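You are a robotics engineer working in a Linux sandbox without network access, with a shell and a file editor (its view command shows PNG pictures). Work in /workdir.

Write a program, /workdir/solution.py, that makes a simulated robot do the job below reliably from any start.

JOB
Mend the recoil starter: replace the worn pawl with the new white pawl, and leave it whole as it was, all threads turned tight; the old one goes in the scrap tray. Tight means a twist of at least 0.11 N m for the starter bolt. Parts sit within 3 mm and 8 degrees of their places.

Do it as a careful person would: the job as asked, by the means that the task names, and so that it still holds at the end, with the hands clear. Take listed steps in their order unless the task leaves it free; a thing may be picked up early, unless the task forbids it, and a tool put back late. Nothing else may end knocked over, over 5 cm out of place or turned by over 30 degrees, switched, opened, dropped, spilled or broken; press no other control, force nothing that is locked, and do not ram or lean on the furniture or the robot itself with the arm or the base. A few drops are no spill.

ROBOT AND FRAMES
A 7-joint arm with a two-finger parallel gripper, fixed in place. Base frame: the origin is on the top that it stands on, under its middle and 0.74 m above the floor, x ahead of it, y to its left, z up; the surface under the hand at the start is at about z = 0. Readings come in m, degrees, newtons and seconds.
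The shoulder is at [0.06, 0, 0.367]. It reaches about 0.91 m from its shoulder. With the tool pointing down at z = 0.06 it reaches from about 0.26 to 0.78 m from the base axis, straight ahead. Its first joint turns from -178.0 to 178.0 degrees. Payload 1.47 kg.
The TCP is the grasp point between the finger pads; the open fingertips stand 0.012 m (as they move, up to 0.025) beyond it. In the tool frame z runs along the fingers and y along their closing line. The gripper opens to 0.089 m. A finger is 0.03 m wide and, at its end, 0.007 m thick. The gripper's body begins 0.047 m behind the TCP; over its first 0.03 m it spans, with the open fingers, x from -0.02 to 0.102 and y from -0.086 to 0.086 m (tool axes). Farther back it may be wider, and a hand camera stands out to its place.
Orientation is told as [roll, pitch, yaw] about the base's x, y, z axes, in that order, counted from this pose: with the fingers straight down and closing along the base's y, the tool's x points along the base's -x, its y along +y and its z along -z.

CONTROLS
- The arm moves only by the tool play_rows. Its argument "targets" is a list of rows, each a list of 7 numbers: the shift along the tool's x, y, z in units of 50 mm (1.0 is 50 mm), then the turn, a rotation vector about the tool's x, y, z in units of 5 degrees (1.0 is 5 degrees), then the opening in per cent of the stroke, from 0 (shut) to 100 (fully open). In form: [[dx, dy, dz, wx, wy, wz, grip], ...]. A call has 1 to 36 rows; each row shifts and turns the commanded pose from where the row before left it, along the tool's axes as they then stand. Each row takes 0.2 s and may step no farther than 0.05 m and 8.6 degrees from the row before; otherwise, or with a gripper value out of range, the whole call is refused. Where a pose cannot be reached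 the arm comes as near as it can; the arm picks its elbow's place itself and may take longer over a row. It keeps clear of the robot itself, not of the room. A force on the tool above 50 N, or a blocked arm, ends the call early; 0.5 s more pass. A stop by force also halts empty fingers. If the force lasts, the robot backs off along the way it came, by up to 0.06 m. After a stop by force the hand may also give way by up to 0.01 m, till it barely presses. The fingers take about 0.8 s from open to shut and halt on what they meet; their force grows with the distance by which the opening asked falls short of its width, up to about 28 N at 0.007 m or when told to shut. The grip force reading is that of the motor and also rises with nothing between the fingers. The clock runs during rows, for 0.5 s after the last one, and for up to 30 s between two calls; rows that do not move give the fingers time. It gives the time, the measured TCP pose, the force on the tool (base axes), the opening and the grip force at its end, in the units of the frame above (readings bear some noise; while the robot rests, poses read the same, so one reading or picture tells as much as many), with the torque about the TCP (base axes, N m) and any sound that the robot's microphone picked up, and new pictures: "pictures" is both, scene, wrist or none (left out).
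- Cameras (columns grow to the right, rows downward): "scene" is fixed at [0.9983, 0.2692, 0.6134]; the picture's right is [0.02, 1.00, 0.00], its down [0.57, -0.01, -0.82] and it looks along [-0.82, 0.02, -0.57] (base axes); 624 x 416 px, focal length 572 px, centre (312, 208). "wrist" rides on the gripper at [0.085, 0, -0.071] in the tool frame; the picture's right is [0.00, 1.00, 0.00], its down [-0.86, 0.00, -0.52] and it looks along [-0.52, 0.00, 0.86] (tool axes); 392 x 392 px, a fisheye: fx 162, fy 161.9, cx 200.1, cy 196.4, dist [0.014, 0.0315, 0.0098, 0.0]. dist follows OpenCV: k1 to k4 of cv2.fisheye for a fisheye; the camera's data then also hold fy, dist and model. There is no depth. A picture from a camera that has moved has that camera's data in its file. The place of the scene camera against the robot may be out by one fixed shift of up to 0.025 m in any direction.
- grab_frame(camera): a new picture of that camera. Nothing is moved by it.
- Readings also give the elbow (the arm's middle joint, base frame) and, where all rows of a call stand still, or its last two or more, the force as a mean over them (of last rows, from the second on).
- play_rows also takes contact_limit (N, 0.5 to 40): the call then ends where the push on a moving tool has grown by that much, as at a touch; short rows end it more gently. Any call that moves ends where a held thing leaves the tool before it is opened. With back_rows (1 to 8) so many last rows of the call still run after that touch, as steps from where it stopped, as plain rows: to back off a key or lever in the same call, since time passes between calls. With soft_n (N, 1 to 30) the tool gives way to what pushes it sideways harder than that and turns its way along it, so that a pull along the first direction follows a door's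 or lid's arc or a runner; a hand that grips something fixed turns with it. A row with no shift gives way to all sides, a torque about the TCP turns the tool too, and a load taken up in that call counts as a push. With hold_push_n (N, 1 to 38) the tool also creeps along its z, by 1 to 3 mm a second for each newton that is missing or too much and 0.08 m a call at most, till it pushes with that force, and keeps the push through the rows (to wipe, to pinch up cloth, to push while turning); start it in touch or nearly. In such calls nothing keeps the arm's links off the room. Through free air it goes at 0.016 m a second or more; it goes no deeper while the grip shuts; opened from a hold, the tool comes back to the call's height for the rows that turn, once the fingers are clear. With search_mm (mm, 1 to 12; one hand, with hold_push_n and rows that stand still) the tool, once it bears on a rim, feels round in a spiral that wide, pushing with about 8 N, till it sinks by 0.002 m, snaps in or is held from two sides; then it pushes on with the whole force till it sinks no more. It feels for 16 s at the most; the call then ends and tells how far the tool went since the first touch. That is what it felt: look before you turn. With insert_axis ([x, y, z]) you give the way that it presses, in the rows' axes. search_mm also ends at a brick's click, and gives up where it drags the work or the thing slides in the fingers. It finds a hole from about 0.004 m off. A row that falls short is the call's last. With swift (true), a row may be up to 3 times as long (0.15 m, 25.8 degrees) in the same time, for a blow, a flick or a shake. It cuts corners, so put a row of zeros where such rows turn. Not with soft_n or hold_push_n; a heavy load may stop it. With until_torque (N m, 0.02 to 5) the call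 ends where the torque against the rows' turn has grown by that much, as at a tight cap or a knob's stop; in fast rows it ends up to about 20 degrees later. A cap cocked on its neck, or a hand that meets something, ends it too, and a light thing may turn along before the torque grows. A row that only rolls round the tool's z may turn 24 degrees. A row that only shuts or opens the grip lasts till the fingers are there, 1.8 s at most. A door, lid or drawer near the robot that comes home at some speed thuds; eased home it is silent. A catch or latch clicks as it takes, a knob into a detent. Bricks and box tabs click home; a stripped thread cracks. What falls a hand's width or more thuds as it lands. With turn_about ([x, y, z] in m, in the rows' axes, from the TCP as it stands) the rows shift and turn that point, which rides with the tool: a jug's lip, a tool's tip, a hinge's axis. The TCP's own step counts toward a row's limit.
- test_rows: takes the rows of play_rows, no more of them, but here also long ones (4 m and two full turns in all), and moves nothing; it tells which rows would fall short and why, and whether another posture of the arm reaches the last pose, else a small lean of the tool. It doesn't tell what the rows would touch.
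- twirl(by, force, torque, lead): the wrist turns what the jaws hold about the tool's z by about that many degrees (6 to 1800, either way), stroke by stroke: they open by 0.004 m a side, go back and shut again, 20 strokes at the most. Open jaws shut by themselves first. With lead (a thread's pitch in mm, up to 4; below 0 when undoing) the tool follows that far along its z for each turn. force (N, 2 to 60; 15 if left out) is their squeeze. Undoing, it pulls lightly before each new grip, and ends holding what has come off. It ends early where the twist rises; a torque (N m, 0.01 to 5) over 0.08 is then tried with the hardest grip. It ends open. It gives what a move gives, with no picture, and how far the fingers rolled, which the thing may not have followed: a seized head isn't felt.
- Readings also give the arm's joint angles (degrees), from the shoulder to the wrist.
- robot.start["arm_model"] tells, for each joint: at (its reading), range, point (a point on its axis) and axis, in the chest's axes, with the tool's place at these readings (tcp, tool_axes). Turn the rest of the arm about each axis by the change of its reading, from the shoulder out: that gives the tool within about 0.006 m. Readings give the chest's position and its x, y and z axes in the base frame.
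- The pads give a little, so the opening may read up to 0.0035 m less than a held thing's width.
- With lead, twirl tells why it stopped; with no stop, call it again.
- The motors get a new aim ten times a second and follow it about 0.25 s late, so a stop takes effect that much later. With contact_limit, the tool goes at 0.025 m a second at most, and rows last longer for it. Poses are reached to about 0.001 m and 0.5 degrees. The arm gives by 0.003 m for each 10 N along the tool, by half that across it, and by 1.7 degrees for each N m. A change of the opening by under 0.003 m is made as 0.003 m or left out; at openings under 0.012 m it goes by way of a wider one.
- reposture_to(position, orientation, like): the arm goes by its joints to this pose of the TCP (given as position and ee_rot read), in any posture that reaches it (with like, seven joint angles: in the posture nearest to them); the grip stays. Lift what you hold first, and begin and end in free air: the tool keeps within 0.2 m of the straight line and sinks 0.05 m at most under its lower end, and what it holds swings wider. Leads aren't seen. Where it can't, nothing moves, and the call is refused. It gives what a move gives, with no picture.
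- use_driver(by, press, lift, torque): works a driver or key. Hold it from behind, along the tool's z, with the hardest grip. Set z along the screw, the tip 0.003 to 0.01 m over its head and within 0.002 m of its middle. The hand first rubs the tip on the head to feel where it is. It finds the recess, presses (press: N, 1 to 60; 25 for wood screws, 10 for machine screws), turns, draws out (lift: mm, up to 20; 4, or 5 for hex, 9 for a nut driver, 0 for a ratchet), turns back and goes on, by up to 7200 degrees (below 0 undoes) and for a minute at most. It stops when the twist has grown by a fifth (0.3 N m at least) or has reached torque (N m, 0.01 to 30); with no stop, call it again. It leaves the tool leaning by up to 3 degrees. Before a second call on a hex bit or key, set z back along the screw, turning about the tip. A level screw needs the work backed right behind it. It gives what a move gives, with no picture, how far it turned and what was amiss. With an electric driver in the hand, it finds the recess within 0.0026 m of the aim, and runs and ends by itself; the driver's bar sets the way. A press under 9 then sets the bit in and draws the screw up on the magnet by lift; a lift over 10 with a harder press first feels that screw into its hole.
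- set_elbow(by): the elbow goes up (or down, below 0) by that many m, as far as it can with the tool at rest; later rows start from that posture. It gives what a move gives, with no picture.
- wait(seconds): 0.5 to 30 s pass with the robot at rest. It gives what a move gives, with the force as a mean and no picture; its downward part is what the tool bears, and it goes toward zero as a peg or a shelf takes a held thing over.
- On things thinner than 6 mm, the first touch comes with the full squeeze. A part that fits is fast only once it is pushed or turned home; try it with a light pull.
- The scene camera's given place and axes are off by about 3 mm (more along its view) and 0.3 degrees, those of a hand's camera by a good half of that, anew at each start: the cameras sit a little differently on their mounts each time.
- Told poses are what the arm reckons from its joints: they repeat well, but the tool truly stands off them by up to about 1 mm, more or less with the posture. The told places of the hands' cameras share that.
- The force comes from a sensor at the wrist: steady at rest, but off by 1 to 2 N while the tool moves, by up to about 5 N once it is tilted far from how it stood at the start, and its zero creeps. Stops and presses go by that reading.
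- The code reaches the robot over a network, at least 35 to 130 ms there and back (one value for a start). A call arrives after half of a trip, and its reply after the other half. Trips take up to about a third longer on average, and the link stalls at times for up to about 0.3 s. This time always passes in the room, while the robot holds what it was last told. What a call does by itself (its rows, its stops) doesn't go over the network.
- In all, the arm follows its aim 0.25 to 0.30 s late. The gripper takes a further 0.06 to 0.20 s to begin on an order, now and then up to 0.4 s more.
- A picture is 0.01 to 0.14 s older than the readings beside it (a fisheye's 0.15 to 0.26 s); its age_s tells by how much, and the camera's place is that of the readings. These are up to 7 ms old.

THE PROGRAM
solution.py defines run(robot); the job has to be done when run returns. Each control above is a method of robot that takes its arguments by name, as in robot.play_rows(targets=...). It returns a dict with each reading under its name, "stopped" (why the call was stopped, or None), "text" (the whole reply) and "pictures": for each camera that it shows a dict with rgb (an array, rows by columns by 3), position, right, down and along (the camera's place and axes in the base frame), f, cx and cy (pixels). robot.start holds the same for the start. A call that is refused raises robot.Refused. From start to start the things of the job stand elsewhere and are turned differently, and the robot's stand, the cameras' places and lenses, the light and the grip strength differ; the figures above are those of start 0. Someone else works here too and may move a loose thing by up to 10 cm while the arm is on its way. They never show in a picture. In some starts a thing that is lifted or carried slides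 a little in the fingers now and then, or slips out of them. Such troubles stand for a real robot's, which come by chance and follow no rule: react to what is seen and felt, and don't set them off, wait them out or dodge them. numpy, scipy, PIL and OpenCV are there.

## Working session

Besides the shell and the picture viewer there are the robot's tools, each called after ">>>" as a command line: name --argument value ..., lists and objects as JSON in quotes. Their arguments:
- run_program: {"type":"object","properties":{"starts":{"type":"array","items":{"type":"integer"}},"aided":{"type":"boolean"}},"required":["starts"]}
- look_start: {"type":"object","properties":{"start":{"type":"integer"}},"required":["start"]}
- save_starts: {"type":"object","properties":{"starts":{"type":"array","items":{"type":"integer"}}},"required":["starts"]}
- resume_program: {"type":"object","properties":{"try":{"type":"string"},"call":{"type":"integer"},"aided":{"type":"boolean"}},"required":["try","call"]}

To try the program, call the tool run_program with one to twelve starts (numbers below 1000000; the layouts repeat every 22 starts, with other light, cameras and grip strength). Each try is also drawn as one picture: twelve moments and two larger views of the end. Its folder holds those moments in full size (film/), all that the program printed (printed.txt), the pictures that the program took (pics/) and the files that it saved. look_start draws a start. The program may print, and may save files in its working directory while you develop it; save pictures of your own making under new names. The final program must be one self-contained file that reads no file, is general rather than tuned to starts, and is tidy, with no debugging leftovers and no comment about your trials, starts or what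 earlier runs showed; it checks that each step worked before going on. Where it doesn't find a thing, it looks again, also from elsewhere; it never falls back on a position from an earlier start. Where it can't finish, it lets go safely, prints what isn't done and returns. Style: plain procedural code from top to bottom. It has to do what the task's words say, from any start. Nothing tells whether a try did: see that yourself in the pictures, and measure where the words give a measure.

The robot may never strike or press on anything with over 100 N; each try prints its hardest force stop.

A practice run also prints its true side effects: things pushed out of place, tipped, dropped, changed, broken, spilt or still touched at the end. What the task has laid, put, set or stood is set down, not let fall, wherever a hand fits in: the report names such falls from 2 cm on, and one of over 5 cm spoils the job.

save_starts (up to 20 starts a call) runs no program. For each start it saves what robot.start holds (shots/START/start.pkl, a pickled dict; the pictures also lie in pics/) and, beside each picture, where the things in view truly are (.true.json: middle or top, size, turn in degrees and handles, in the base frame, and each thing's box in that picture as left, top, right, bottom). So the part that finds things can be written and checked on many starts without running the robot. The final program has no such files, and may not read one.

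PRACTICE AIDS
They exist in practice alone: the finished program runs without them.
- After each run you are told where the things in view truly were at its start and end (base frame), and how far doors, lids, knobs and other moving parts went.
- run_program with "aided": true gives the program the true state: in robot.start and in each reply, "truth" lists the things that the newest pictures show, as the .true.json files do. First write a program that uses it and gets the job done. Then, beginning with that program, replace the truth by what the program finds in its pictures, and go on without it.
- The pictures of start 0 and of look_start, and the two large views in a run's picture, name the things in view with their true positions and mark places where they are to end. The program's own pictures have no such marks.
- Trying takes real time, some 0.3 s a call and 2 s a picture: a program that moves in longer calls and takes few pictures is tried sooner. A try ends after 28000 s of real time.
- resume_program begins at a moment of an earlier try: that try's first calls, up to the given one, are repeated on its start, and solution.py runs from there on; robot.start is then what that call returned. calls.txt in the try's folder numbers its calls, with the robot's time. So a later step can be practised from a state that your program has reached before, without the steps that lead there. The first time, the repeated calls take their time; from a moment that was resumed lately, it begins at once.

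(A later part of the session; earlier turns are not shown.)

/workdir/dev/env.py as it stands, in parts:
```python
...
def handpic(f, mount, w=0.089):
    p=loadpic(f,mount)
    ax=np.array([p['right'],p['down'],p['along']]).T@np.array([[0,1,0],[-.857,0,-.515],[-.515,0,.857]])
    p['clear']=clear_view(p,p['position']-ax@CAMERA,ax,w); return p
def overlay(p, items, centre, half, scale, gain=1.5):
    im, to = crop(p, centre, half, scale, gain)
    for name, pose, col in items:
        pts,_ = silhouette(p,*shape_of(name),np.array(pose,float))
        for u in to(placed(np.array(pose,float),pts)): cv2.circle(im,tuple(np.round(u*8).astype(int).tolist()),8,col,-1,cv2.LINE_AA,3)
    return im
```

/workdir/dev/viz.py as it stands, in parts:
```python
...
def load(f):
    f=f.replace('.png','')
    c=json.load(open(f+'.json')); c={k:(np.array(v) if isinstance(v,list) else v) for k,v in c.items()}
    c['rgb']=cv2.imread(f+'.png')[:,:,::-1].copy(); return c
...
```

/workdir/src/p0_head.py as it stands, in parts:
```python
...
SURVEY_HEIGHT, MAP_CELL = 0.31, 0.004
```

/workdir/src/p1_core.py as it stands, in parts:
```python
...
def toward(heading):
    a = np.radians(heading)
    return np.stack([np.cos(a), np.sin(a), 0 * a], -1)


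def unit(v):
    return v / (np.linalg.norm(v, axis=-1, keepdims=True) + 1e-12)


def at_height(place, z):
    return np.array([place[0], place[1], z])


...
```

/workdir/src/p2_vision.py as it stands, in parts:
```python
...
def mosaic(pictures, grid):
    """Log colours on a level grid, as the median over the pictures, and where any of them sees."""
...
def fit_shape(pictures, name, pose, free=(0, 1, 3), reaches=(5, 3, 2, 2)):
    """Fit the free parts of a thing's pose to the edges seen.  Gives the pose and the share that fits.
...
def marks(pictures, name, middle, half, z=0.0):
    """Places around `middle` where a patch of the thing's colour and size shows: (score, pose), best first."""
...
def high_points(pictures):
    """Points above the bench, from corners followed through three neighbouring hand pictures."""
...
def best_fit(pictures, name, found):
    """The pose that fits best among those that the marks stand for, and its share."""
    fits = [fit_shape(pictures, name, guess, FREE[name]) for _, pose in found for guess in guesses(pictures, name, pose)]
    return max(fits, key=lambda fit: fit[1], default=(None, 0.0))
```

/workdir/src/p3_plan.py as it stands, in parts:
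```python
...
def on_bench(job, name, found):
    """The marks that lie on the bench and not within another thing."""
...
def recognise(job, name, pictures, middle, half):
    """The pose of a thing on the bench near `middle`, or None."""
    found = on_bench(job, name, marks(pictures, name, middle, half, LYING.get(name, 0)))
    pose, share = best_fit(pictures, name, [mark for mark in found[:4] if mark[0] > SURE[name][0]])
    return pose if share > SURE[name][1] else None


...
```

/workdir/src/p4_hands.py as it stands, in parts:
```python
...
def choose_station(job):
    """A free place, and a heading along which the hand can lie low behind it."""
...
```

View /workdir/runs/021_start7/film.png

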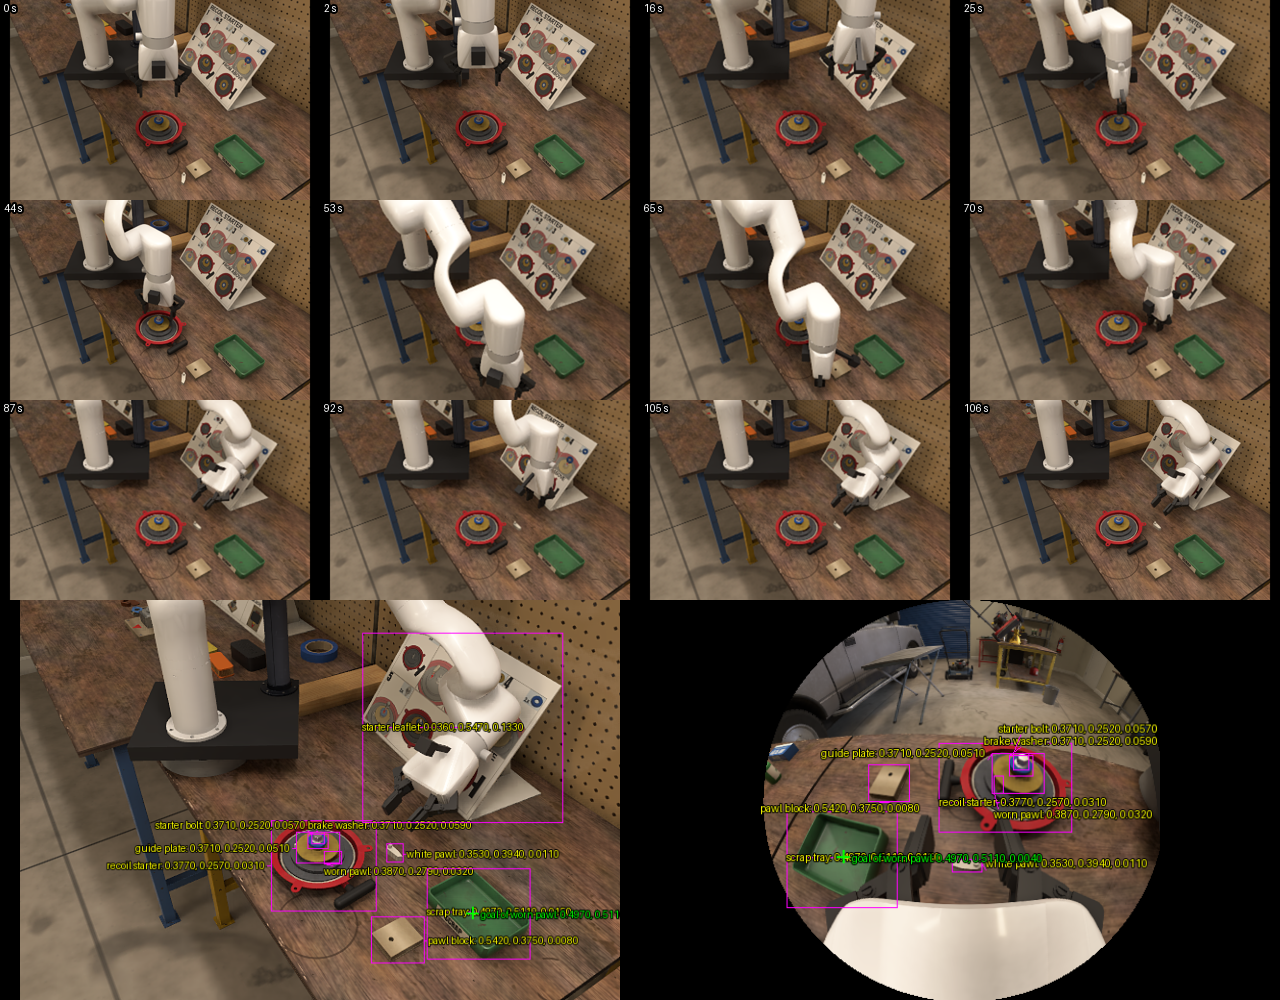

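```bash
cd /workdir && mkdir -p keep/j && for s in 1 2 3 5 6 7 9 10 13 15 18 19; do cp runs/021_start$s/job_survey.pkl keep/j/s$s.pkl; done; cat > dev/t13.py <<'E'
from env import *
ims=[]
for s in [1,2,3,5,6,7,9,10,13,15,18,19]:
    job=pickle.load(open('keep/j/s%d.pkl'%s,'rb'))
    g=job['grid']; col,seen=mosaic(job['survey'],g)
    im=np.clip((np.exp(col)-8)*1.5,0,255).astype(np.uint8)[:,:,::-1].copy(); im[~seen]=0
    e=job['bare']^ndimage.binary_erosion(job['bare']); im[e]=(0,255,0)
    px=lambda P:tuple(np.round((np.asarray(P)[:2]-g[0,0,:2])/MAP_CELL).astype(int).tolist())
    for p in job['fixed']: cv2.circle(im,px(p),0,(255,0,255),-1)
    st=choose_station(job); cv2.line(im,px(st[0]),px(st[0]-0.35*toward(st[1])),(0,255,255),2)
    im=im[::-1].copy(); cv2.putText(im,str(s),(3,14),0,.5,(0,255,255),1); ims.append(im)
cv2.imwrite('pics/t13.png',np.vstack([np.hstack(ims[i:i+4]) for i in (0,4,8)]))
E
python3 dev/t13.py
```

```text
(no output)
```

View /workdir/pics/t13.png

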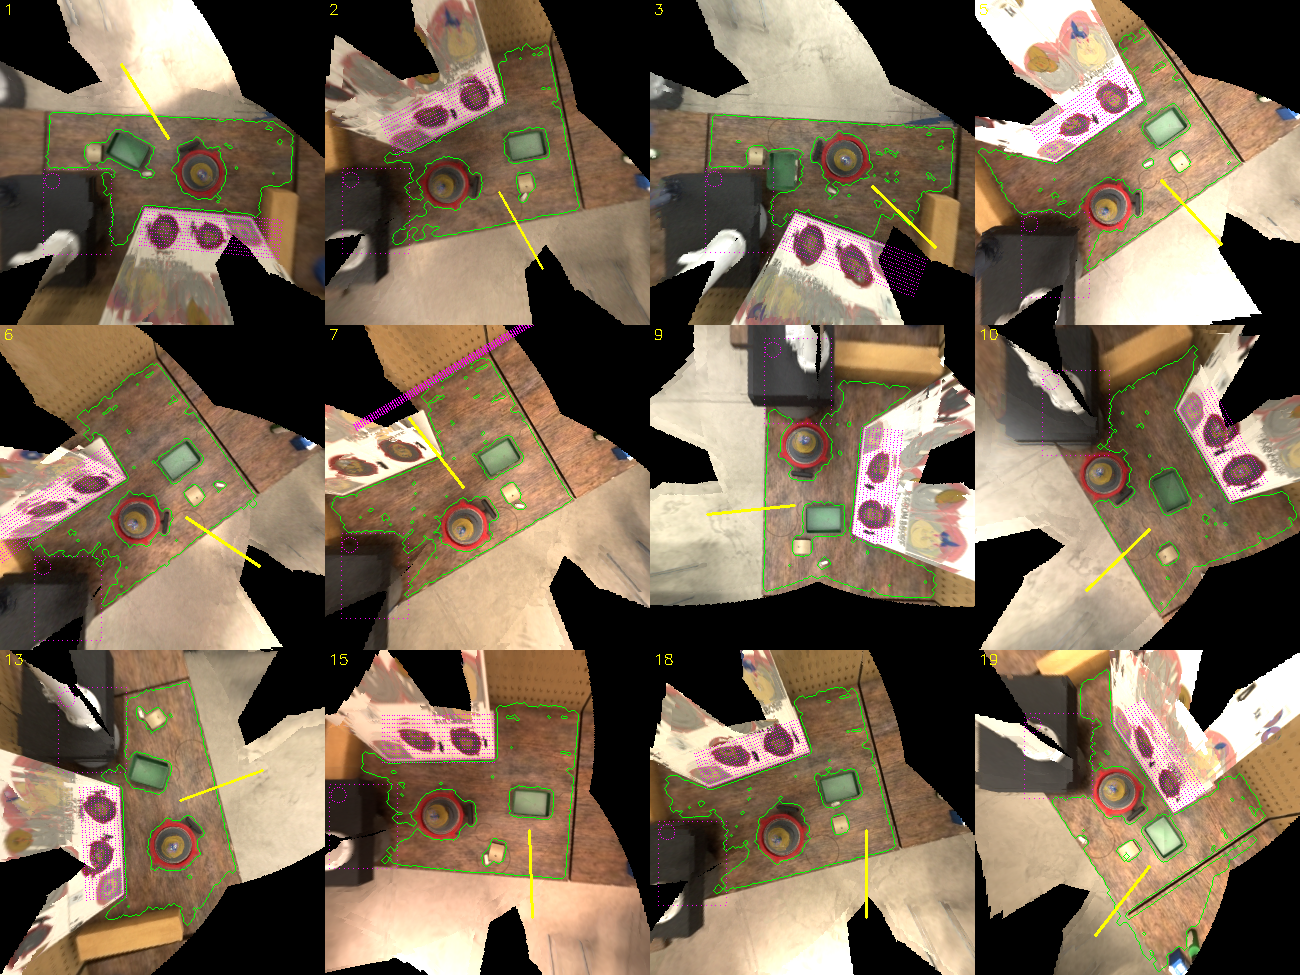

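```bash
cd /workdir && cat > dev/t14.py <<'E'
from env import *
for s in [1,2,3,5,6,7,9,10,13,15,18,19]:
    job=pickle.load(open('keep/j/s%d.pkl'%s,'rb'))
    P=job['survey']; points=np.vstack([high_points(P[:3]), high_points(P[3:])])
    picks = points[np.random.default_rng(0).integers(len(points), size=(3000, 3))]
    normals = unit(np.cross(picks[:, 1] - picks[:, 0], picks[:, 2] - picks[:, 0]))
    on = abs(np.einsum("knj,kj->kn", points - picks[:, :1], normals)) < 0.006
    out=[]
    for lo,hi in ((0,.15),(.3,.42),(.42,.62),(.62,.8)):
        k=np.argmax(on.sum(1)*((abs(normals[:,2])>lo)&(abs(normals[:,2])<hi)))
        f=points[on[k]]; u,sv,vt=np.linalg.svd(f-f.mean(0),full_matrices=False)
        out.append('%3d nz %.2f z %.2f-%.2f'%(len(f),abs(vt[2][2]),f[:,2].min(),f[:,2].max()))
    print(s,len(points),' | '.join(out))
E
python3 dev/t14.py; sed -n 19,80p runs/021_start18/log.txt | grep -v "    T \(scrap None\|recoil\|guide\|brake\|worn\|starter\)" | cut -c1-230
```

```text
1 240  60 nz 0.29 z 0.08-0.15 | 143 nz 0.46 z 0.03-0.18 | 169 nz 0.49 z 0.03-0.19 |  94 nz 0.57 z 0.03-0.15
2 410  64 nz 0.21 z 0.03-0.15 | 175 nz 0.45 z 0.03-0.20 | 231 nz 0.49 z 0.03-0.25 | 145 nz 0.60 z 0.03-0.19
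3 266  53 nz 0.30 z 0.03-0.14 | 155 nz 0.45 z 0.03-0.22 | 171 nz 0.49 z 0.03-0.23 | 104 nz 0.57 z 0.03-0.13
5 147  29 nz 0.18 z 0.03-0.07 |  58 nz 0.47 z 0.03-0.18 | 101 nz 0.53 z 0.03-0.23 |  53 nz 0.60 z 0.05-0.21
6 190  90 nz 0.01 z 0.03-0.21 |  45 nz 0.45 z 0.03-0.13 |  51 nz 0.48 z 0.03-0.13 |  30 nz 0.55 z 0.06-0.12
7 131  71 nz 0.01 z 0.04-0.20 |  23 nz 0.36 z 0.04-0.17 |  24 nz 0.64 z 0.03-0.08 |  24 nz 0.66 z 0.03-0.17
9 224  54 nz 0.34 z 0.03-0.08 | 130 nz 0.47 z 0.03-0.19 | 167 nz 0.50 z 0.03-0.19 |  90 nz 0.57 z 0.03-0.19
10 176  32 nz 0.30 z 0.03-0.07 |  77 nz 0.48 z 0.03-0.16 | 113 nz 0.51 z 0.03-0.20 |  80 nz 0.58 z 0.03-0.14
13 194  49 nz 0.25 z 0.04-0.16 | 116 nz 0.46 z 0.03-0.19 | 144 nz 0.50 z 0.03-0.19 |  78 nz 0.56 z 0.03-0.13
15 191  67 nz 0.02 z 0.04-0.20 |  67 nz 0.50 z 0.03-0.10 |  72 nz 0.54 z 0.03-0.10 |  67 nz 0.58 z 0.03-0.09
18 219  66 nz 0.05 z 0.03-0.20 |  76 nz 0.46 z 0.03-0.10 |  80 nz 0.49 z 0.03-0.10 |  62 nz 0.54 z 0.03-0.09
19 134  26 nz 0.23 z 0.03-0.18 |  57 nz 0.45 z 0.03-0.24 |  74 nz 0.49 z 0.03-0.24 |  47 nz 0.56 z 0.03-0.24
SAVED survey call 23
#23 choose_station
   = choose_station ([0.696 0.172 0.   ], 90.1331)
#23 find pawl None
    #25 play 50.5 [0.6561, 0.2284, 0.0992] [147.6   0. ] err [ 0.3 -0.1  0.2] F [-0.4, 0.1, 0.2] M 0.0 w 0.0888 q [26, 50, -7, 83, 7, 48, -131] 
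#26 recognise pawl . [  0.584    0.274    0.0057 105.       0.    ] 0.1400
   = recognise [  0.5726   0.2776   0.0057 292.343  180.    ]
   = find [  0.5726   0.2776   0.0057 292.343  180.    ]
    #27 set_opening 52.7 [0.656, 0.2284, 0.0992] [147.6   0. ] err [ 0.2 -0.1  0.2] F [-0.3, -0.1, 0.2] M 0.01 w 0.024 q [26, 50, -7, 83, 7, 48, -131] 
    #28 play 57.7 [0.5687, 0.2768, 0.0598] [22.4  0. ] err [-0.1  0.6 -0.3] F [0.0, 0.0, 0.3] M 0.0 w 0.024 q [54, 49, -29, 99, 34, 41, -15] 
#28 take_from_bench pawl [  0.5726   0.2776   0.0057 292.343  180.    ] [  0.5689   0.2761   0.0251 382.343    0.    ] 0.0120
    #29 play 58.6 [0.5707, 0.28, 0.0503] [22.3  0. ] err [-0.2  0.3  2.7] F [-1.1, 2.3, 9.3] M -0.04 w 0.0256 q [53, 51, -28, 98, 35, 40, -16] 
    #30 play[3] 60.6 [0.5678, 0.2739, 0.0288] [22.3  0. ] err [-1.4 -0.   0.6] F [-0.2, -0.2, 0.7] M 0.0 w 0.024 q [52, 53, -27, 98, 36, 38, -16] stopped in row 7: the force on the tool changed by as much as was aske
TROUBLE the fingers do not come down beside the pawl
    T white pawl [0.573, 0.274, 0.011] 110.0 180 [0.0, 0.022]
    T scrap tray [0.589, 0.337, 0.015] 17.0 0 [0.0, 0.03]
    T pawl block [0.592, 0.198, 0.008] 14.0 0 [0.0, 0.016]
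    T stabilizer bottle [0.989, 0.32, 0.04] 14.0 0 [0.0, 0.079]
    #32 play 61.5 [0.5681, 0.2744, 0.0582] [22.3  0. ] err [-0.9  0.4 -0. ] F [0.1, -0.2, 0.6] M 0.0 w 0.024 q [54, 49, -28, 99, 34, 40, -15] 
#32 find pawl 292.3430
    #33 play 65.6 [0.5312, 0.353, 0.0994] [-61.6  -0. ] err [-0.8  0.6  0.3] F [-0.3, 0.0, 0.0] M 0.0 w 0.024 q [73, 52, -44, 96, 45, 51, 72] 
#35 recognise pawl . [  0.5726   0.2776   0.0057 292.343  180.    ] 0.1400
   = recognise [  0.5743   0.2723   0.0057 291.4949 180.    ]
   = find [  0.5743   0.2723   0.0057 291.4949 180.    ]
    #36 set_opening 68.6 [0.531, 0.3524, 0.0992] [-61.6  -0. ] err [-1.  -0.   0.1] F [0.0, 0.1, 0.3] M 0.0 w 0.048 q [54, 43, -20, 98, 20, 43, 86] 
    #37 play 74.9 [0.577, 0.2627, 0.06] [111.5  -0. ] err [-1.1  0.5  0.4] F [-0.3, 0.0, 0.1] M 0.0 w 0.048 q [15, 45, 13, 100, -16, 37, -74] 
#37 take_from_bench pawl [  0.5743   0.2723   0.0057 291.4949 180.    ] [  0.5783   0.2621   0.0245 471.4949   0.    ] 0.0360
    #38 play 75.7 [0.5781, 0.2627, 0.0434] [111.5   0. ] err [-0.2  0.5  0.8] F [-0.7, 0.6, 0.3] M 0.0 w 0.048 q [15, 48, 13, 99, -17, 35, -74] 
    #39 play[3] 78.1 [0.5778, 0.2631, 0.0231] [111.5   0. ] err [-0.4  0.8  0.2] F [0.1, -0.2, 0.8] M 0.0 w 0.048 q [16, 50, 12, 98, -17, 33, -73] stopped in row 8: the force on the tool changed by as much as was aske
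    #40 play 78.9 [0.5778, 0.2628, 0.0251] [111.5   0. ] err [-0.3  0.4 -0.1] F [-0.3, -0.4, 0.1] M 0.0 w 0.048 q [16, 50, 12, 98, -17, 34, -73] 
#40 shut_on pawl [  0.5743   0.2723   0.0056 291.4949 180.    ] 0.0360
    #41 set_opening 80.7 [0.5779, 0.2623, 0.025] [111.5   0. ] err [-0.2 -0.1 -0.2] F [-0.2, -0.3, 0.3] M 0.0 w 0.036 q [16, 50, 12, 98, -17, 34, -74] 
    #42 play 82.0 [0.5777, 0.2622, 0.0402] [111.5   0. ] err [-0.4 -0.1  0. ] F [-0.2, -0.1, 0.1] M 0.0 w 0.036 q [15, 48, 13, 99, -17, 35, -74] 
#42 set_down [  0.696    0.1827   0.0251 270.1331   0.    ]
    #43 play 84.5 [0.6113, 0.2442, 0.0696] [55.2 -0. ] err [ 0.1  0.  -0.5] F [0.0, -0.2, -0.4] M 0.0 w 0.0 q [21, 47, 3, 94, -3, 40, -29] stopped in row 10: the held thing left the tool; the commanded pose is
TROUBLE the arm was stopped on its way: stopped in row 10: the held thing left the tool; the commanded pose is now the measured one
    T white pawl [0.655, 0.263, 0.011] 35.0 180 [0.0, 0.022]
    T pawl block [0.592, 0.198, 0.008] 14.0 0 [0.0, 0.016]
    T scrap tray [0.589, 0.337, 0.015] 17.0 0 [0.0, 0.03]
    T stabilizer bottle [0.989, 0.32, 0.04] 14.0 0 [0.0, 0.079]
    #45 play 85.6 [0.6115, 0.2439, 0.0991] [55.2 -0. ] err [ 0.2 -0.2 -0.9] F [0.2, -0.1, -0.2] M 0.0 w 0.0 q [21, 43, 4, 94, -3, 43, -29] 
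#45 find pawl None
    #47 play 94.3 [0.3971, 0.3715, 0.0995] [82.6  0. ] err [-0.  -0.2  0.4] F [-0.3, -0.2, 0.2] M 0.0 w 0.0 q [35, 29, 12, 121, -11, 31, -27] 
#48 recognise pawl . [  0.408    0.456    0.0057 105.       0.    ] 0.1400
    #49 play 100.1 [0.4241, 0.4613, 0.1196] [101.1  15. ] err [-0.2 -0.1  0.2] F [-0.4, 0.2, 0.2] M -0.01 w 0.0 q [28, 37, 22, 109, -1, 28, -55] 
#50 recognise pawl . [ 0.412   0.524   0.0057 15.      0.    ] 0.1400
    #51 play 109.1 [0.0956, 0.5494, 0.324] [-67.8   3.2] err [ 0.1 -0.3 -0.3] F [-0.6, -1.9, -0.8] M 0.01 w 0.0 q [76, 18, 12, 94, -6, 71, 158] stopped in row 36: the force on the tool passed its limit at 64 N (the
TROUBLE the arm was stopped on its way: stopped in row 36: the force on the tool passed its limit at 64 N (the readings are from after the stop); the commanded pose is now the measured one
    #53 play 110.2 [0.0964, 0.5487, 0.3538] [-67.8   4.5] err [ 0.8 -1.  -0.5] F [0.7, -3.5, -2.1] M -0.03 w 0.0 q [77, 18, 12, 89, -6, 78, 158] 
Traceback (most recent call last):
```

```bash
cd /workdir && sed -n 118,140p runs/021_start3/log.txt | cut -c1-230; sed -n 278,296p runs/021_start3/log.txt | cut -c1-230; tail -12 runs/021_start3/log.txt
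```

```text
    #104 spin[0.006] 229.8 [0.4178, 0.2503, 0.1012] [133.6   0. ] err [ 0.1 -0.5  1.1] F [-0.4, -0.3, -0.3] M 0.0 w 0.0139 q [-109, -24, 146, 135, 28, 28, -119] 
    #105 play 231.1 [0.4179, 0.2506, 0.1035] [133.6   0. ] err [ 0.1 -0.1  1.2] F [-0.5, -0.1, -0.4] M 0.0 w 0.0139 q [-109, -23, 146, 135, 28, 28, -119] 
    #106 play 232.3 [0.4179, 0.2506, 0.1044] [133.6   0. ] err [ 0.1 -0.1  0.3] F [-0.3, 0.0, -0.3] M 0.0 w 0.0139 q [-108, -23, 146, 135, 28, 29, -119] 
#106 shut_on bolt [  0.4178   0.2508   0.0529 163.5688   0.    ] 0.0140
    #107 set_opening 233.1 [0.4179, 0.2507, 0.1043] [133.6   0. ] err [ 0.1 -0.   0.2] F [-0.4, 0.1, -0.3] M 0.0 w 0.0139 q [-108, -23, 146, 135, 28, 29, -119] 
    #108 play 234.5 [0.4175, 0.2508, 0.1246] [133.6   0. ] err [-0.3  0.1  0.4] F [-0.4, 0.1, -0.4] M 0.0 w 0.0139 q [-106, -20, 142, 135, 24, 31, -116] 
    T recoil starter [0.41, 0.254, 0.031] 163.0 0 [0.0, 0.061]
    T starter bolt [0.418, 0.251, 0.092] 43.0 0 [0.075, 0.109]
#109 hover block .
    #110 play 239.9 [0.0783, 0.2707, 0.0986] [101.1   0. ] err [-0.2 -0.6  1. ] F [-0.6, -0.1, -0.2] M 0.01 w 0.0139 q [-59, 2, 143, 169, -5, 13, -12] 
   = hover ([  0.0778   0.2601   0.     176.8103   0.    ], .)
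#111 fit_in [  0.0785   0.272    0.0674 101.111    0.    ] 0.0110
    #112 play 242.2 [0.0778, 0.2717, 0.0721] [101.1   0. ] err [-0.6 -0.2  0.6] F [-0.4, 0.0, -0.3] M 0.01 w 0.0139 q [-62, -8, 157, 167, 29, 7, -36] 
    #113 play[3.0] 245.7 [0.0781, 0.2714, 0.0546] [101.1   0. ] err [-0.2 -0.4  0.2] F [-0.2, -0.1, 0.3] M 0.01 w 0.0139 q [-53, -16, 154, 162, 62, 8, -61] stopped in row 13: the force on the tool changed by as much as was ask
#113 let_go
    #114 set_opening 247.1 [0.0781, 0.2714, 0.0545] [101.1   0. ] err [-0.2 -0.4  0.1] F [-0.2, -0.1, -0.1] M 0.0 w 0.026 q [-53, -16, 154, 162, 62, 8, -61] 
    #115 play 248.3 [0.0778, 0.2711, 0.0799] [101.1   0. ] err [-0.5 -0.6  0.4] F [-0.5, -0.3, -0.2] M 0.0 w 0.026 q [-36, -8, 132, 166, 36, 10, -41] 
   = let_go [  0.0779   0.2717   0.0032 131.1694   0.2732]
SAVED bolt call 115
    T starter bolt [0.078, 0.271, 0.022] 11.0 0 [0.005, 0.039]
    T pawl block [0.077, 0.259, 0.008] 177.0 0 [0.0, 0.016]
    #117 set_opening 249.7 [0.0784, 0.2714, 0.0798] [101.1   0. ] err [ 0.1 -0.3  0.3] F [-0.4, -0.1, -0.3] M 0.0 w 0.0468 q [-36, -8, 132, 166, 36, 10, -41] 
#117 hover starter .
SAVED closed call 205
    T brake washer [0.418, 0.251, 0.06] 163.0 0 [0.057, 0.062]
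    #207 set_opening 404.0 [0.4177, 0.2508, 0.1221] [35.1  0. ] err [-0.3 -0.1 -0.3] F [-0.5, 0.0, -0.1] M -0.01 w 0.0295 q [-102, -22, 139, 135, 27, 31, -19] 
#207 hover block .
    #208 play 408.7 [0.0787, 0.2717, 0.0958] [101.2   0. ] err [ 0.2 -0.3 -0.3] F [-0.3, 0.0, 0.0] M -0.01 w 0.0295 q [-58, 1, 144, 169, -3, 12, -13] 
#209 find block
    #210 play 412.4 [0.1631, 0.2541, 0.099] [176.1  -0. ] err [ 0.4 -0.2 -0. ] F [-0.6, -0.1, -0.1] M 0.0 w 0.0295 q [-67, 2, 133, 168, -8, 13, -103] 
#211 recognise block . [  0.0778   0.2601   0.     176.8103   0.    ] 0.1400
   = recognise [ 0.0778  0.2593  0.     -3.3352  0.    ]
   = find [ 0.0778  0.2593  0.     -3.3352  0.    ]
    #212 play 417.5 [0.0769, 0.2472, 0.0965] [101.2  -0. ] err [-0.2 -0.1  0.3] F [-0.3, 0.1, 0.1] M 0.0 w 0.0295 q [-64, 6, 146, 173, -15, 12, -5] 
   = hover ([  0.0772   0.2592   0.     356.8216   0.    ], .)
#213 come_down bolt [  0.0766   0.2472   0.0562 101.1694   0.    ]
    #214 play 418.9 [0.0771, 0.247, 0.0686] [101.2   0. ] err [ 0.5 -0.2  0.3] F [-0.4, -0.1, -0.2] M -0.01 w 0.0295 q [-65, -6, 160, 171, 32, 4, -38] 
    #215 play[4] 420.5 [0.0767, 0.2468, 0.0565] [101.2   0. ] err [ 0.1 -0.3  0.3] F [-0.4, 0.1, 0.0] M 0.0 w 0.0295 q [-65, -12, 167, 167, 58, 3, -57] 
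#215 shut_on bolt [  0.0766   0.2472   0.005  131.1694   0.    ] 0.0140
    #216 set_opening 421.7 [0.0767, 0.2469, 0.0564] [101.2   0. ] err [ 0.1 -0.2  0.2] F [-0.4, 0.0, 0.1] M 0.0 w 0.0 q [-65, -12, 167, 167, 58, 3, -57] 
Traceback (most recent call last):
  File "solution.py", line 1342, in run
    raise Trouble(f"the {name} is not in the fingers")
<run_path>.Trouble: the bolt is not in the fingers

    T recoil starter [0.41, 0.254, 0.031] 163.0 0 [0.0, 0.061]
    T white pawl [0.387, 0.248, 0.032] 164.0 0 [0.022, 0.043]
    T guide plate [0.418, 0.251, 0.051] 170.0 0 [0.044, 0.057]
    T brake washer [0.418, 0.251, 0.06] 163.0 0 [0.057, 0.062]
    T starter bolt [0.078, 0.271, 0.022] 11.0 0 [0.005, 0.039]
    T worn pawl [0.185, 0.196, 0.01] -153.0 90 [0.004, 0.016]
    T scrap None 88.0 None None
    T pawl block [0.077, 0.259, 0.008] 177.0 0 [0.0, 0.016]
    T scrap tray [0.182, 0.207, 0.015] 88.0 0 [0.0, 0.03]
```

```bash
cd /workdir && grep -n "come_down bolt" runs/021_start3/log.txt | head -1; sed -n 76,120p runs/021_start3/log.txt | sed 's/  */ /g' | cut -c1-175
```

```text
76:#62 come_down bolt [   0.4178    0.2508    0.0917 -106.4312    0.    ]
#62 come_down bolt [ 0.4178 0.2508 0.0917 -106.4312 0. ]
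 #63 play 134.8 [0.4177, 0.2503, 0.1045] [-106.4 0. ] err [-0.1 -0.4 0.7] F [-0.3, -0.2, 0.0] M 0.0 w 0.0295 q [-116, -21, 153, 135, 21, 27, 126] 
 #64 play[4] 136.4 [0.4173, 0.2512, 0.0917] [-106.4 0. ] err [-0.4 0.4 0. ] F [0.0, -0.1, 0.1] M 0.0 w 0.0295 q [-117, -24, 154, 135, 24, 26, 124] 
 #65 set_opening 137.6 [0.4172, 0.2513, 0.0918] [-106.4 0. ] err [-0.5 0.5 0.1] F [-0.5, 0.1, 0.2] M 0.0 w 0.0139 q [-117, -24, 154, 135, 24, 26, 124] 
 #66 spin[0.006] 141.8 [0.4172, 0.2503, 0.0915] [133.6 0. ] err [-0.5 -0.5 -1. ] F [-0.1, 0.1, -3.1] M -0.01 w 0.0139 q [-118, -23, 156, 135, 23, 26, -115] 
 #67 set_opening 143.5 [0.4171, 0.2502, 0.0915] [133.6 0. ] err [-0.6 -0.6 -1. ] F [-0.1, -0.3, 0.0] M 0.0 w 0.0279 q [-118, -23, 155, 135, 23, 26, -115] 
 #68 spin[24] 146.3 [0.4179, 0.2507, 0.0932] [-106.4 0. ] err [ 0.2 -0.1 0.6] F [0.2, -0.1, -0.1] M 0.0 w 0.0279 q [-80, -46, 117, 130, 63, 46, 98] 
 #69 set_opening 147.5 [0.4172, 0.2505, 0.0926] [-106.4 0. ] err [-0.5 -0.3 0. ] F [-0.9, -0.1, -0.3] M 0.0 w 0.0139 q [-80, -46, 117, 130, 63, 46, 98] 
 #70 spin[0.006] 151.8 [0.417, 0.251, 0.0918] [133.6 0. ] err [-0.7 0.2 -1.6] F [0.0, 0.2, -4.1] M 0.0 w 0.0139 q [-117, -23, 155, 135, 22, 26, -115] 
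 #71 set_opening 153.0 [0.4177, 0.2512, 0.0941] [133.6 0. ] err [0. 0.4 0.7] F [-0.1, -0.1, -0.1] M 0.0 w 0.0279 q [-118, -23, 155, 135, 23, 26, -116] 
 #72 spin[24] 155.7 [0.4177, 0.2507, 0.0943] [-106.4 0. ] err [ 0. -0.1 0.9] F [0.1, -0.1, -0.1] M 0.01 w 0.0279 q [-79, -46, 116, 130, 64, 46, 98] 
 #73 set_opening 157.0 [0.4175, 0.2505, 0.0941] [-106.4 0. ] err [-0.2 -0.3 0.7] F [-0.2, -0.1, -0.1] M 0.0 w 0.0139 q [-79, -46, 116, 130, 64, 46, 98] 
 #74 spin[0.006] 161.2 [0.4166, 0.2508, 0.0934] [133.6 0. ] err [-1.1 -0. -0.8] F [-0.4, -0.4, -4.7] M 0.0 w 0.0139 q [-116, -23, 154, 135, 23, 26, -115] 
 #75 set_opening 162.6 [0.417, 0.2511, 0.0935] [133.6 0. ] err [-0.7 0.3 -0.7] F [-0.3, -0.2, -0.1] M 0.0 w 0.0279 q [-116, -23, 154, 135, 23, 26, -115] 
 #76 spin[24] 165.2 [0.4177, 0.2507, 0.0955] [-106.4 0. ] err [ 0. -0.1 1.3] F [-0.3, 0.1, -0.3] M -0.01 w 0.0279 q [-79, -46, 116, 131, 64, 46, 98] 
 #77 set_opening 166.5 [0.4172, 0.2506, 0.0952] [-106.4 0. ] err [-0.5 -0.2 1. ] F [-1.1, 0.1, -0.1] M 0.0 w 0.0139 q [-79, -46, 116, 131, 64, 46, 98] 
 #78 spin[0.006] 170.7 [0.4168, 0.2509, 0.095] [133.6 0. ] err [-0.9 0.1 -0.1] F [0.0, 0.2, -5.1] M -0.01 w 0.0139 q [-115, -23, 152, 135, 24, 26, -116] 
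 #79 set_opening 172.3 [0.4169, 0.2511, 0.095] [133.6 0. ] err [-0.8 0.3 -0.1] F [-0.4, 0.2, -0.1] M 0.0 w 0.0279 q [-115, -23, 152, 135, 24, 26, -116] 
 #80 spin[24] 174.9 [0.4175, 0.2507, 0.0968] [-106.4 0. ] err [-0.2 -0.1 1.7] F [-0.4, 0.0, -0.1] M 0.0 w 0.0279 q [-79, -47, 115, 130, 64, 47, 98] 
 #81 set_opening 176.2 [0.4174, 0.2509, 0.0967] [-106.4 0. ] err [-0.3 0.1 1.6] F [-0.6, 0.3, -0.1] M -0.01 w 0.0139 q [-79, -47, 115, 130, 64, 47, 98] 
 #82 spin[0.006] 180.4 [0.4163, 0.2501, 0.0959] [133.6 0. ] err [-1.4 -0.7 0. ] F [-0.9, -0.4, -3.9] M 0.01 w 0.0139 q [-114, -23, 152, 135, 25, 26, -116] 
 #83 set_opening 181.8 [0.4165, 0.2503, 0.0962] [133.6 0. ] err [-1.2 -0.5 0.3] F [-0.2, -0.1, 0.0] M 0.0 w 0.0279 q [-114, -23, 152, 135, 25, 26, -116] 
 #84 spin[24] 184.4 [0.4176, 0.2506, 0.098] [-106.4 0. ] err [-0.1 -0.2 2.1] F [-0.3, 0.0, -0.1] M 0.0 w 0.0279 q [-78, -47, 114, 130, 64, 48, 98] 
 #85 set_opening 185.7 [0.4172, 0.2506, 0.0978] [-106.4 0. ] err [-0.5 -0.2 1.9] F [-0.8, 0.2, -0.1] M -0.01 w 0.0139 q [-78, -47, 115, 131, 64, 48, 98] 
 #86 spin[0.006] 189.9 [0.4172, 0.2501, 0.0968] [133.6 0. ] err [-0.5 -0.7 0.1] F [-0.2, -0.1, -4.7] M -0.01 w 0.0139 q [-113, -23, 150, 135, 25, 27, -116] 
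 #87 set_opening 191.3 [0.4175, 0.2503, 0.0969] [133.6 0. ] err [-0.2 -0.5 0.2] F [-0.3, -0.1, -0.1] M 0.0 w 0.0279 q [-113, -23, 150, 135, 25, 27, -117] 
 #88 spin[24] 193.9 [0.4185, 0.251, 0.0997] [-106.4 0. ] err [0.8 0.2 3. ] F [-0.2, -0.2, -0.2] M 0.0 w 0.0279 q [-78, -48, 114, 130, 65, 48, 98] 
 #89 set_opening 195.1 [0.4174, 0.251, 0.0997] [-106.4 0. ] err [-0.3 0.2 3. ] F [-1.2, -0.2, 0.2] M 0.0 w 0.0139 q [-78, -47, 114, 131, 65, 48, 97] 
 #90 spin[0.006] 199.3 [0.417, 0.2505, 0.0983] [133.6 0. ] err [-0.7 -0.3 0.7] F [-0.4, -0.8, -3.5] M 0.01 w 0.0139 q [-112, -23, 150, 135, 26, 28, -117] 
 #91 set_opening 200.6 [0.4174, 0.2513, 0.1] [133.6 0. ] err [-0.3 0.5 2.4] F [-0.2, 0.0, -0.1] M 0.0 w 0.0279 q [-112, -23, 150, 135, 26, 27, -117] 
 #92 spin[24] 203.2 [0.4174, 0.2513, 0.1004] [-106.4 0. ] err [-0.3 0.5 2.8] F [0.0, -0.3, -0.2] M 0.0 w 0.0279 q [-77, -48, 113, 130, 65, 49, 97] 
 #93 set_opening 204.4 [0.4172, 0.2512, 0.1003] [-106.4 0. ] err [-0.5 0.4 2.7] F [-0.6, 0.5, -0.1] M -0.01 w 0.0139 q [-77, -48, 113, 130, 65, 49, 97] 
 #94 spin[0.006] 208.6 [0.4172, 0.2498, 0.0995] [133.6 0. ] err [-0.5 -1. 1.1] F [-0.4, -0.6, -3.5] M 0.0 w 0.0139 q [-110, -24, 148, 135, 27, 28, -118] 
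 #95 set_opening 209.8 [0.4173, 0.2508, 0.1019] [133.6 0. ] err [-0.4 -0. 3.5] F [-0.2, -0.2, -0.2] M 0.01 w 0.0279 q [-110, -23, 148, 135, 27, 28, -118] 
 #96 spin[24] 212.5 [0.4172, 0.2506, 0.1015] [-106.4 0. ] err [-0.5 -0.2 3.1] F [-0.3, -0.4, -0.4] M 0.01 w 0.0279 q [-77, -48, 113, 131, 65, 49, 97] 
 #97 set_opening 213.7 [0.4174, 0.251, 0.1019] [-106.4 0. ] err [-0.3 0.2 3.5] F [-0.4, 0.3, 0.0] M 0.0 w 0.0139 q [-77, -48, 113, 130, 65, 49, 97] 
 #98 spin[0.006] 217.9 [0.417, 0.2509, 0.1009] [133.6 0. ] err [-0.7 0.1 1.7] F [0.0, 0.1, -5.1] M -0.02 w 0.0139 q [-111, -23, 149, 135, 27, 28, -118] 
 #99 play 219.2 [0.4176, 0.2509, 0.1029] [133.6 0. ] err [-0.1 0.1 -1.7] F [-0.3, 0.0, -6.3] M -0.01 w 0.0139 q [-111, -23, 148, 135, 26, 28, -118] 
 #100 play 220.0 [0.4174, 0.2508, 0.1011] [133.6 0. ] err [-0.3 0. -1.5] F [-0.3, -0.1, -5.8] M 0.0 w 0.0139 q [-111, -23, 148, 135, 27, 28, -118] 
 #101 set_opening 221.6 [0.4174, 0.2509, 0.1014] [133.6 0. ] err [-0.3 0.1 -1.2] F [-0.3, -0.2, -0.1] M 0.0 w 0.0279 q [-111, -23, 148, 135, 27, 28, -118] 
 #102 spin[24] 224.2 [0.4175, 0.2518, 0.1002] [-106.4 -0. ] err [-0.2 1. 1. ] F [-0.2, 0.2, 0.2] M 0.0 w 0.0279 q [-77, -49, 113, 130, 65, 50, 98] 
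 #103 set_opening 225.5 [0.4179, 0.2509, 0.0991] [-106.4 -0. ] err [ 0.2 0.1 -0.1] F [0.4, -1.0, 0.2] M 0.0 w 0.0139 q [-77, -49, 113, 130, 65, 50, 98] 
 #104 spin[0.006] 229.8 [0.4178, 0.2503, 0.1012] [133.6 0. ] err [ 0.1 -0.5 1.1] F [-0.4, -0.3, -0.3] M 0.0 w 0.0139 q [-109, -24, 146, 135, 28, 28, -119] 
 #105 play 231.1 [0.4179, 0.2506, 0.1035] [133.6 0. ] err [ 0.1 -0.1 1.2] F [-0.5, -0.1, -0.4] M 0.0 w 0.0139 q [-109, -23, 146, 135, 28, 28, -119] 
 #106 play 232.3 [0.4179, 0.2506, 0.1044] [133.6 0. ] err [ 0.1 -0.1 0.3] F [-0.3, 0.0, -0.3] M 0.0 w 0.0139 q [-108, -23, 146, 135, 28, 29, -119] 
```

```bash
cd /workdir && ./lg 021_start5 "SAVED bolt" Traceback 170 | grep -v "T \(recoil\|white\|worn\|pawl block\|stab\|label\|air\)" | sed -n 22,75p
```

```text
 #125 set_opening 261.2 [0.304, 0.3696, 0.0492] [56.6 0. ] err [-0.3 -0.6 -0.4] F [0.3, -0.1, 0.3] M 0.01 w 0.0385 
#125 hover starter .
 #126 play 264.0 [0.2259, 0.2508, 0.1088] [56.7 -0. ] err [ 0.6 -0.4 0. ] F [0.3, -0.2, 0.4] M -0.01 w 0.0385 
 = hover ([ 0.2252 0.2508 -0.0002 365.1688 0. ], .)
#127 come_down plate [ 0.2252 0.2508 0.0737 56.6328 0. ]
 #128 play 265.4 [0.2254, 0.2507, 0.0859] [56.6 -0. ] err [ 0.2 -0.1 0.2] F [0.3, 0.0, 0.6] M -0.01 w 0.0385 
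 #129 play[4] 267.1 [0.2252, 0.2504, 0.073] [56.6 -0. ] err [ 0. -0.4 -0.6] F [0.2, 0.1, 0.5] M 0.0 w 0.0385 
#129 shut_on plate [ 0.2252 0.2508 0.0438 365.1688 0. ] 0.0240
 #130 set_opening 268.3 [0.2251, 0.2504, 0.0737] [56.6 -0. ] err [-0.1 -0.4 0.1] F [0.2, -0.5, 0.7] M 0.0 w 0.0248 
 #131 play 269.8 [0.2253, 0.2506, 0.0974] [56.6 -0. ] err [ 0.1 -0.1 0.7] F [0.2, 0.0, -0.2] M -0.01 w 0.0248 
#131 park
#131 set_down [ 0.2399 0.4177 0.0299 66.7022 0. ]
 #132 play 271.0 [0.2321, 0.2803, 0.1173] [58.6 -0. ] err [ 0.2 -0.1 0.5] F [0.5, -0.5, 0.6] M 0.0 w 0.0 stopped in row 4: the held thing left the tool; the commanded pos
TROUBLE the arm was stopped on its way: stopped in row 4: the held thing left the tool; the commanded pose is now the measured one
 T guide plate [0.228, 0.256, 0.065] 7.0 25 [0.036, 0.093]
 T brake washer [0.303, 0.37, 0.003] 0.0 0 [0.0, 0.005]
 T starter bolt [0.499, 0.406, 0.022] 133.0 0 [0.005, 0.039]
 #134 play 272.0 [0.2318, 0.2804, 0.1473] [58.6 -0. ] err [-0.1 0. 0.4] F [0.3, -0.1, 0.3] M -0.01 w 0.0 
 #135 set_opening 273.3 [0.2319, 0.2806, 0.1472] [58.6 -0. ] err [0. 0.2 0.3] F [0.2, -0.2, 0.4] M -0.01 w 0.038 
#135 hover starter .
 #136 play 275.6 [0.2258, 0.251, 0.1088] [56.6 0. ] err [0.5 0.1 0.1] F [0.5, -0.3, 0.6] M 0.0 w 0.038 
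 = hover ([ 0.2255 0.2509 0.0001 365.1579 0. ], .)
#137 come_down plate [ 0.2255 0.2509 0.074 56.5861 0. ]
 #138 play 277.0 [0.2262, 0.2512, 0.0873] [56.6 -0. ] err [0.6 0.3 1.4] F [-0.5, -1.4, 6.4] M -0.01 w 0.038 
 #139 play[4] 278.1 [0.2263, 0.2515, 0.088] [56.6 -0. ] err [0.5 0.5 2.6] F [-1.8, -0.8, 9.4] M -0.03 w 0.0285 stopped in row 2
TROUBLE the fingers do not come down beside the plate
 T guide plate [0.228, 0.255, 0.068] 9.0 0 [0.061, 0.074]
 T brake washer [0.303, 0.37, 0.003] 0.0 0 [0.0, 0.005]
 T starter bolt [0.499, 0.406, 0.022] 133.0 0 [0.005, 0.039]
 #141 play 279.1 [0.2258, 0.2507, 0.1171] [56.6 -0. ] err [ 0. -0.3 1.5] F [0.4, 0.0, 0.4] M 0.0 w 0.0385 
 #142 set_opening 280.0 [0.226, 0.2509, 0.1171] [56.6 -0. ] err [ 0.2 -0.1 1.5] F [0.4, -0.2, 0.4] M 0.0 w 0.0385 
#142 hover starter .
 #143 play 281.5 [0.2256, 0.2506, 0.1103] [56.6 -0. ] err [ 0.1 -0.2 1.1] F [0.2, -0.1, 0.6] M 0.0 w 0.0385 
 = hover ([ 0.2255 0.2509 -0.0001 365.1676 0. ], .)
#144 come_down plate [ 0.2255 0.2509 0.0738 56.5838 0. ]
 #145 play 282.9 [0.2255, 0.2511, 0.0874] [56.6 -0. ] err [-0. 0.2 1.4] F [-0.3, 0.0, 0.9] M 0.0 w 0.0385 
 #146 play[4] 284.0 [0.2255, 0.2509, 0.0872] [56.6 -0. ] err [-0. 0. 1.] F [0.2, -0.3, 1.6] M 0.0 w 0.0385 stopped in row 2
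TROUBLE the fingers do not come down beside the plate
 T guide plate [0.228, 0.255, 0.068] 7.0 0 [0.061, 0.074]
 T brake washer [0.303, 0.37, 0.003] 0.0 0 [0.0, 0.005]
 T starter bolt [0.499, 0.406, 0.022] 133.0 0 [0.005, 0.039]
 #148 play 285.1 [0.2251, 0.2505, 0.1175] [56.6 -0. ] err [-0.4 -0.3 1.1] F [0.1, 0.0, 0.7] M 0.0 w 0.0385 
Traceback (most recent call last):
```

```bash
cd /workdir && ls shots | head -3; python3 - <<'E'
import json,glob
f=sorted(glob.glob('shots/*/pics/*scene*.true.json')+glob.glob('shots/*/*.true.json'))[0]
for t in json.load(open(f)) if isinstance(json.load(open(f)),list) else json.load(open(f))['things']: print({k:v for k,v in t.items() if k not in('box',)})
E
cat > dev/t15.py <<'E'
from env import *
ims=[]
for s,n in ((18,26),(13,28),(15,26)):
    job=pickle.load(open('keep/j/s%d.pkl'%s,'rb'))
    f=sorted(glob.glob('runs/021_start%d/pics/*wrist.png'%s)); f=[x for x in f if int(x.split('/')[-1][:3])>=n][0]
    p=handpic(f,job['mount']); 
    pawl=recognise(job,'pawl',[p],at_height(p['eye'],0),.14); print(pawl)
    items=[('pawl',pawl,(0,0,255))]
    for nm in('tray','block'):
        q,sh=fit_shape([p],nm,job['things'][nm]); print(nm,job['things'][nm],q,sh); items.append((nm,q,(0,255,255)))
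    ims.append(overlay(p,items,pawl[:3],70,3,1.3))
cv2.imwrite('pics/t15.png',np.hstack(ims))
E
python3 dev/t15.py
```

```text
0
1
10
{'name': 'recoil starter', 'centre': [0.244, 0.237, 0.031], 'size': [0.216, 0.175, 0.061], 'yaw': 45.0, 'tilt': 0, 'foot_top_z': [0.0, 0.061]}
{'name': 'white pawl', 'centre': [0.332, 0.476, 0.011], 'size': [0.012, 0.036, 0.022], 'yaw': 60.0, 'tilt': 180, 'foot_top_z': [0.0, 0.022]}
{'name': 'guide plate', 'centre': [0.238, 0.231, 0.051], 'size': [0.074, 0.076, 0.013], 'yaw': 45.0, 'tilt': 0, 'foot_top_z': [0.044, 0.057]}
{'name': 'brake washer', 'centre': [0.238, 0.231, 0.059], 'size': [0.033, 0.033, 0.005], 'yaw': 45.0, 'tilt': 0, 'foot_top_z': [0.057, 0.062]}
{'name': 'starter bolt', 'centre': [0.238, 0.231, 0.057], 'size': [0.021, 0.021, 0.034], 'yaw': 45.0, 'tilt': 0, 'foot_top_z': [0.04, 0.074]}
{'name': 'worn pawl', 'centre': [0.25, 0.26, 0.032], 'size': [0.012, 0.036, 0.022], 'yaw': 45.0, 'tilt': 0, 'foot_top_z': [0.022, 0.043]}
{'name': 'scrap', 'top': [0.435, 0.513, 0.004], 'size': [0.134, 0.094], 'yaw': 36.0}
{'name': 'pawl block', 'centre': [0.492, 0.382, 0.008], 'size': [0.052, 0.064, 0.016], 'yaw': 36.0, 'tilt': 0, 'foot_top_z': [0.0, 0.016]}
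{'name': 'scrap tray', 'centre': [0.435, 0.513, 0.015], 'size': [0.14, 0.1, 0.03], 'yaw': 36.0, 'tilt': 0, 'foot_top_z': [0.0, 0.03]}
{'name': 'starter leaflet', 'centre': [0.118, 0.499, 0.133], 'size': [0.42, 0.193, 0.265], 'yaw': 38.0, 'tilt': 0, 'foot_top_z': [0.0, 0.265]}
None
tray [ 0.5865  0.3407  0.     14.3996  0.    ] [ 0.5868  0.3415  0.     14.64    0.    ] 0.8435328730595858
block [ 0.592   0.1979  0.     14.2431  0.    ] [ 0.592   0.1979  0.     14.2431  0.    ] 0.0Traceback (most recent call last):
  File "/workdir/dev/t15.py", line 11, in <module>
    ims.append(overlay(p,items,pawl[:3],70,3,1.3))
                               ~~~~^^^^
TypeError: 'NoneType' object is not subscriptable
```

View /workdir/pics/t15.png

```text
The path /workdir/pics/t15.png does not exist. Please provide a valid path.
```

```bash
cd /workdir && ls runs/021_start18/pics | grep png | tr '\n' ' '; sed -i 's/((18,26),(13,28),(15,26))/((18,26),(13,28),(15,26))/; s/>=n\]\[0\]/>=n-1][0]; print(f)/' dev/t15.py; head -30 runs/021_start18/calls.txt | tail -8 | cut -c1-100; python3 dev/t15.py
```

```text
000_scene.png 000_wrist.png 002_scene.png 003_wrist.png 006_wrist.png 008_wrist.png 010_wrist.png 013_wrist.png 015_wrist.png 017_wrist.png 020_wrist.png 022_wrist.png 025_wrist.png 027_wrist.png 028_scene.png 031_wrist.png 037_wrist.png 042_wrist.png 053_wrist.png 055_scene.png 058_wrist.png 061_wrist.png 064_wrist.png 066_wrist.png 23 36.3 s grab_frame
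24 41.9 s grab_frame
25 50.5 s play_rows
26 50.6 s grab_frame
27 52.7 s play_rows
28 57.7 s play_rows
29 58.6 s play_rows
30 60.6 s play_rows
runs/021_start18/pics/025_wrist.png
None
tray [ 0.5865  0.3407  0.     14.3996  0.    ] [ 0.5881  0.3411  0.     13.7428  0.    ] 0.7656458384037678
block [ 0.592   0.1979  0.     14.2431  0.    ] [ 0.5923  0.198   0.     14.3879  0.    ] 0.9737746401643291Traceback (most recent call last):
  File "/workdir/dev/t15.py", line 11, in <module>
    ims.append(overlay(p,items,pawl[:3],70,3,1.3))
                               ~~~~^^^^
TypeError: 'NoneType' object is not subscriptable
```

```bash
cd /workdir && cat > dev/t15.py <<'E'
from env import *
ims=[]
for s,n in ((18,25),(13,27),(15,25)):
    job=pickle.load(open('keep/j/s%d.pkl'%s,'rb'))
    f=sorted(glob.glob('runs/021_start%d/pics/*wrist.png'%s)); f=[x for x in f if int(x.split('/')[-1][:3])>=n][0]
    p=handpic(f,job['mount']); 
    m=marks([p],'pawl',at_height(p['eye'],0),.14,.0057); print(m[:3], len(on_bench(job,'pawl',m[:1])))
    pawl,sh=best_fit([p],'pawl',m[:1]); print(pawl,sh)
    items=[('pawl',pawl,(0,0,255))]
    for nm in('tray','block'):
        q,sh=fit_shape([p],nm,job['things'][nm]); print(nm,job['things'][nm],q,sh); items.append((nm,q,(0,255,255)))
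    ims.append(overlay(p,items,pawl[:3],70,3,1.3))
cv2.imwrite('pics/t15.png',np.hstack(ims))
E
python3 dev/t15.py
```

```text
[(np.float64(0.5940937995910645), array([ 0.3667,  0.1397,  0.0057, 45.    ,  0.    ])), (np.float64(0.31772005558013916), array([ 0.3327,  0.0937,  0.0057, 75.    ,  0.    ])), (np.float64(0.22342705726623535), array([ 0.3987,  0.0977,  0.0057, 60.    ,  0.    ]))] 0
[  0.37     0.1367   0.0057 211.2114 180.    ] 0.5712164614741582
tray [ 0.5865  0.3407  0.     14.3996  0.    ] [ 0.5881  0.3411  0.     13.7428  0.    ] 0.7656458384037678
block [ 0.592   0.1979  0.     14.2431  0.    ] [ 0.5923  0.198   0.     14.3879  0.    ] 0.9737746401643291
[(np.float64(0.6784453392028809), array([ 0.3759, -0.4133,  0.0057,  0.    ,  0.    ])), (np.float64(0.2909219264984131), array([ 0.3739, -0.3653,  0.0057, 45.    ,  0.    ])), (np.float64(0.19668686389923096), array([ 0.3499, -0.4713,  0.0057, 45.    ,  0.    ]))] 0
[  0.3779  -0.414    0.0057  -7.7923 270.    ] 0.40469714038718735
tray [  0.2314  -0.1364   0.     163.1374   0.    ] [  0.2294  -0.1383   0.     163.8682   0.    ] 0.8232254297024628
block [  0.2559   0.0672   0.     124.3444   0.    ] [  0.2559   0.0672   0.     124.3444   0.    ] 0.0
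[(np.float64(0.5895090103149414), array([0.3212, 0.0707, 0.0057, 0.    , 0.    ])), (np.float64(0.4445948600769043), array([0.3172, 0.3187, 0.0057, 0.    , 0.    ])), (np.float64(0.22720801830291748), array([  0.3912,   0.0667,   0.0057, 165.    ,   0.    ]))] 0
[ 0.3225  0.0702  0.0057 32.5103 90.    ] 0.3354918224768971
tray [ 0.6658  0.1323  0.     -4.5643  0.    ] [ 0.6658  0.1323  0.     -4.5643  0.    ] 0.0
block [  0.5331  -0.0573   0.     347.0077   0.    ] [  0.5338  -0.0559   0.     347.4558   0.    ] 0.9196009267493521
```

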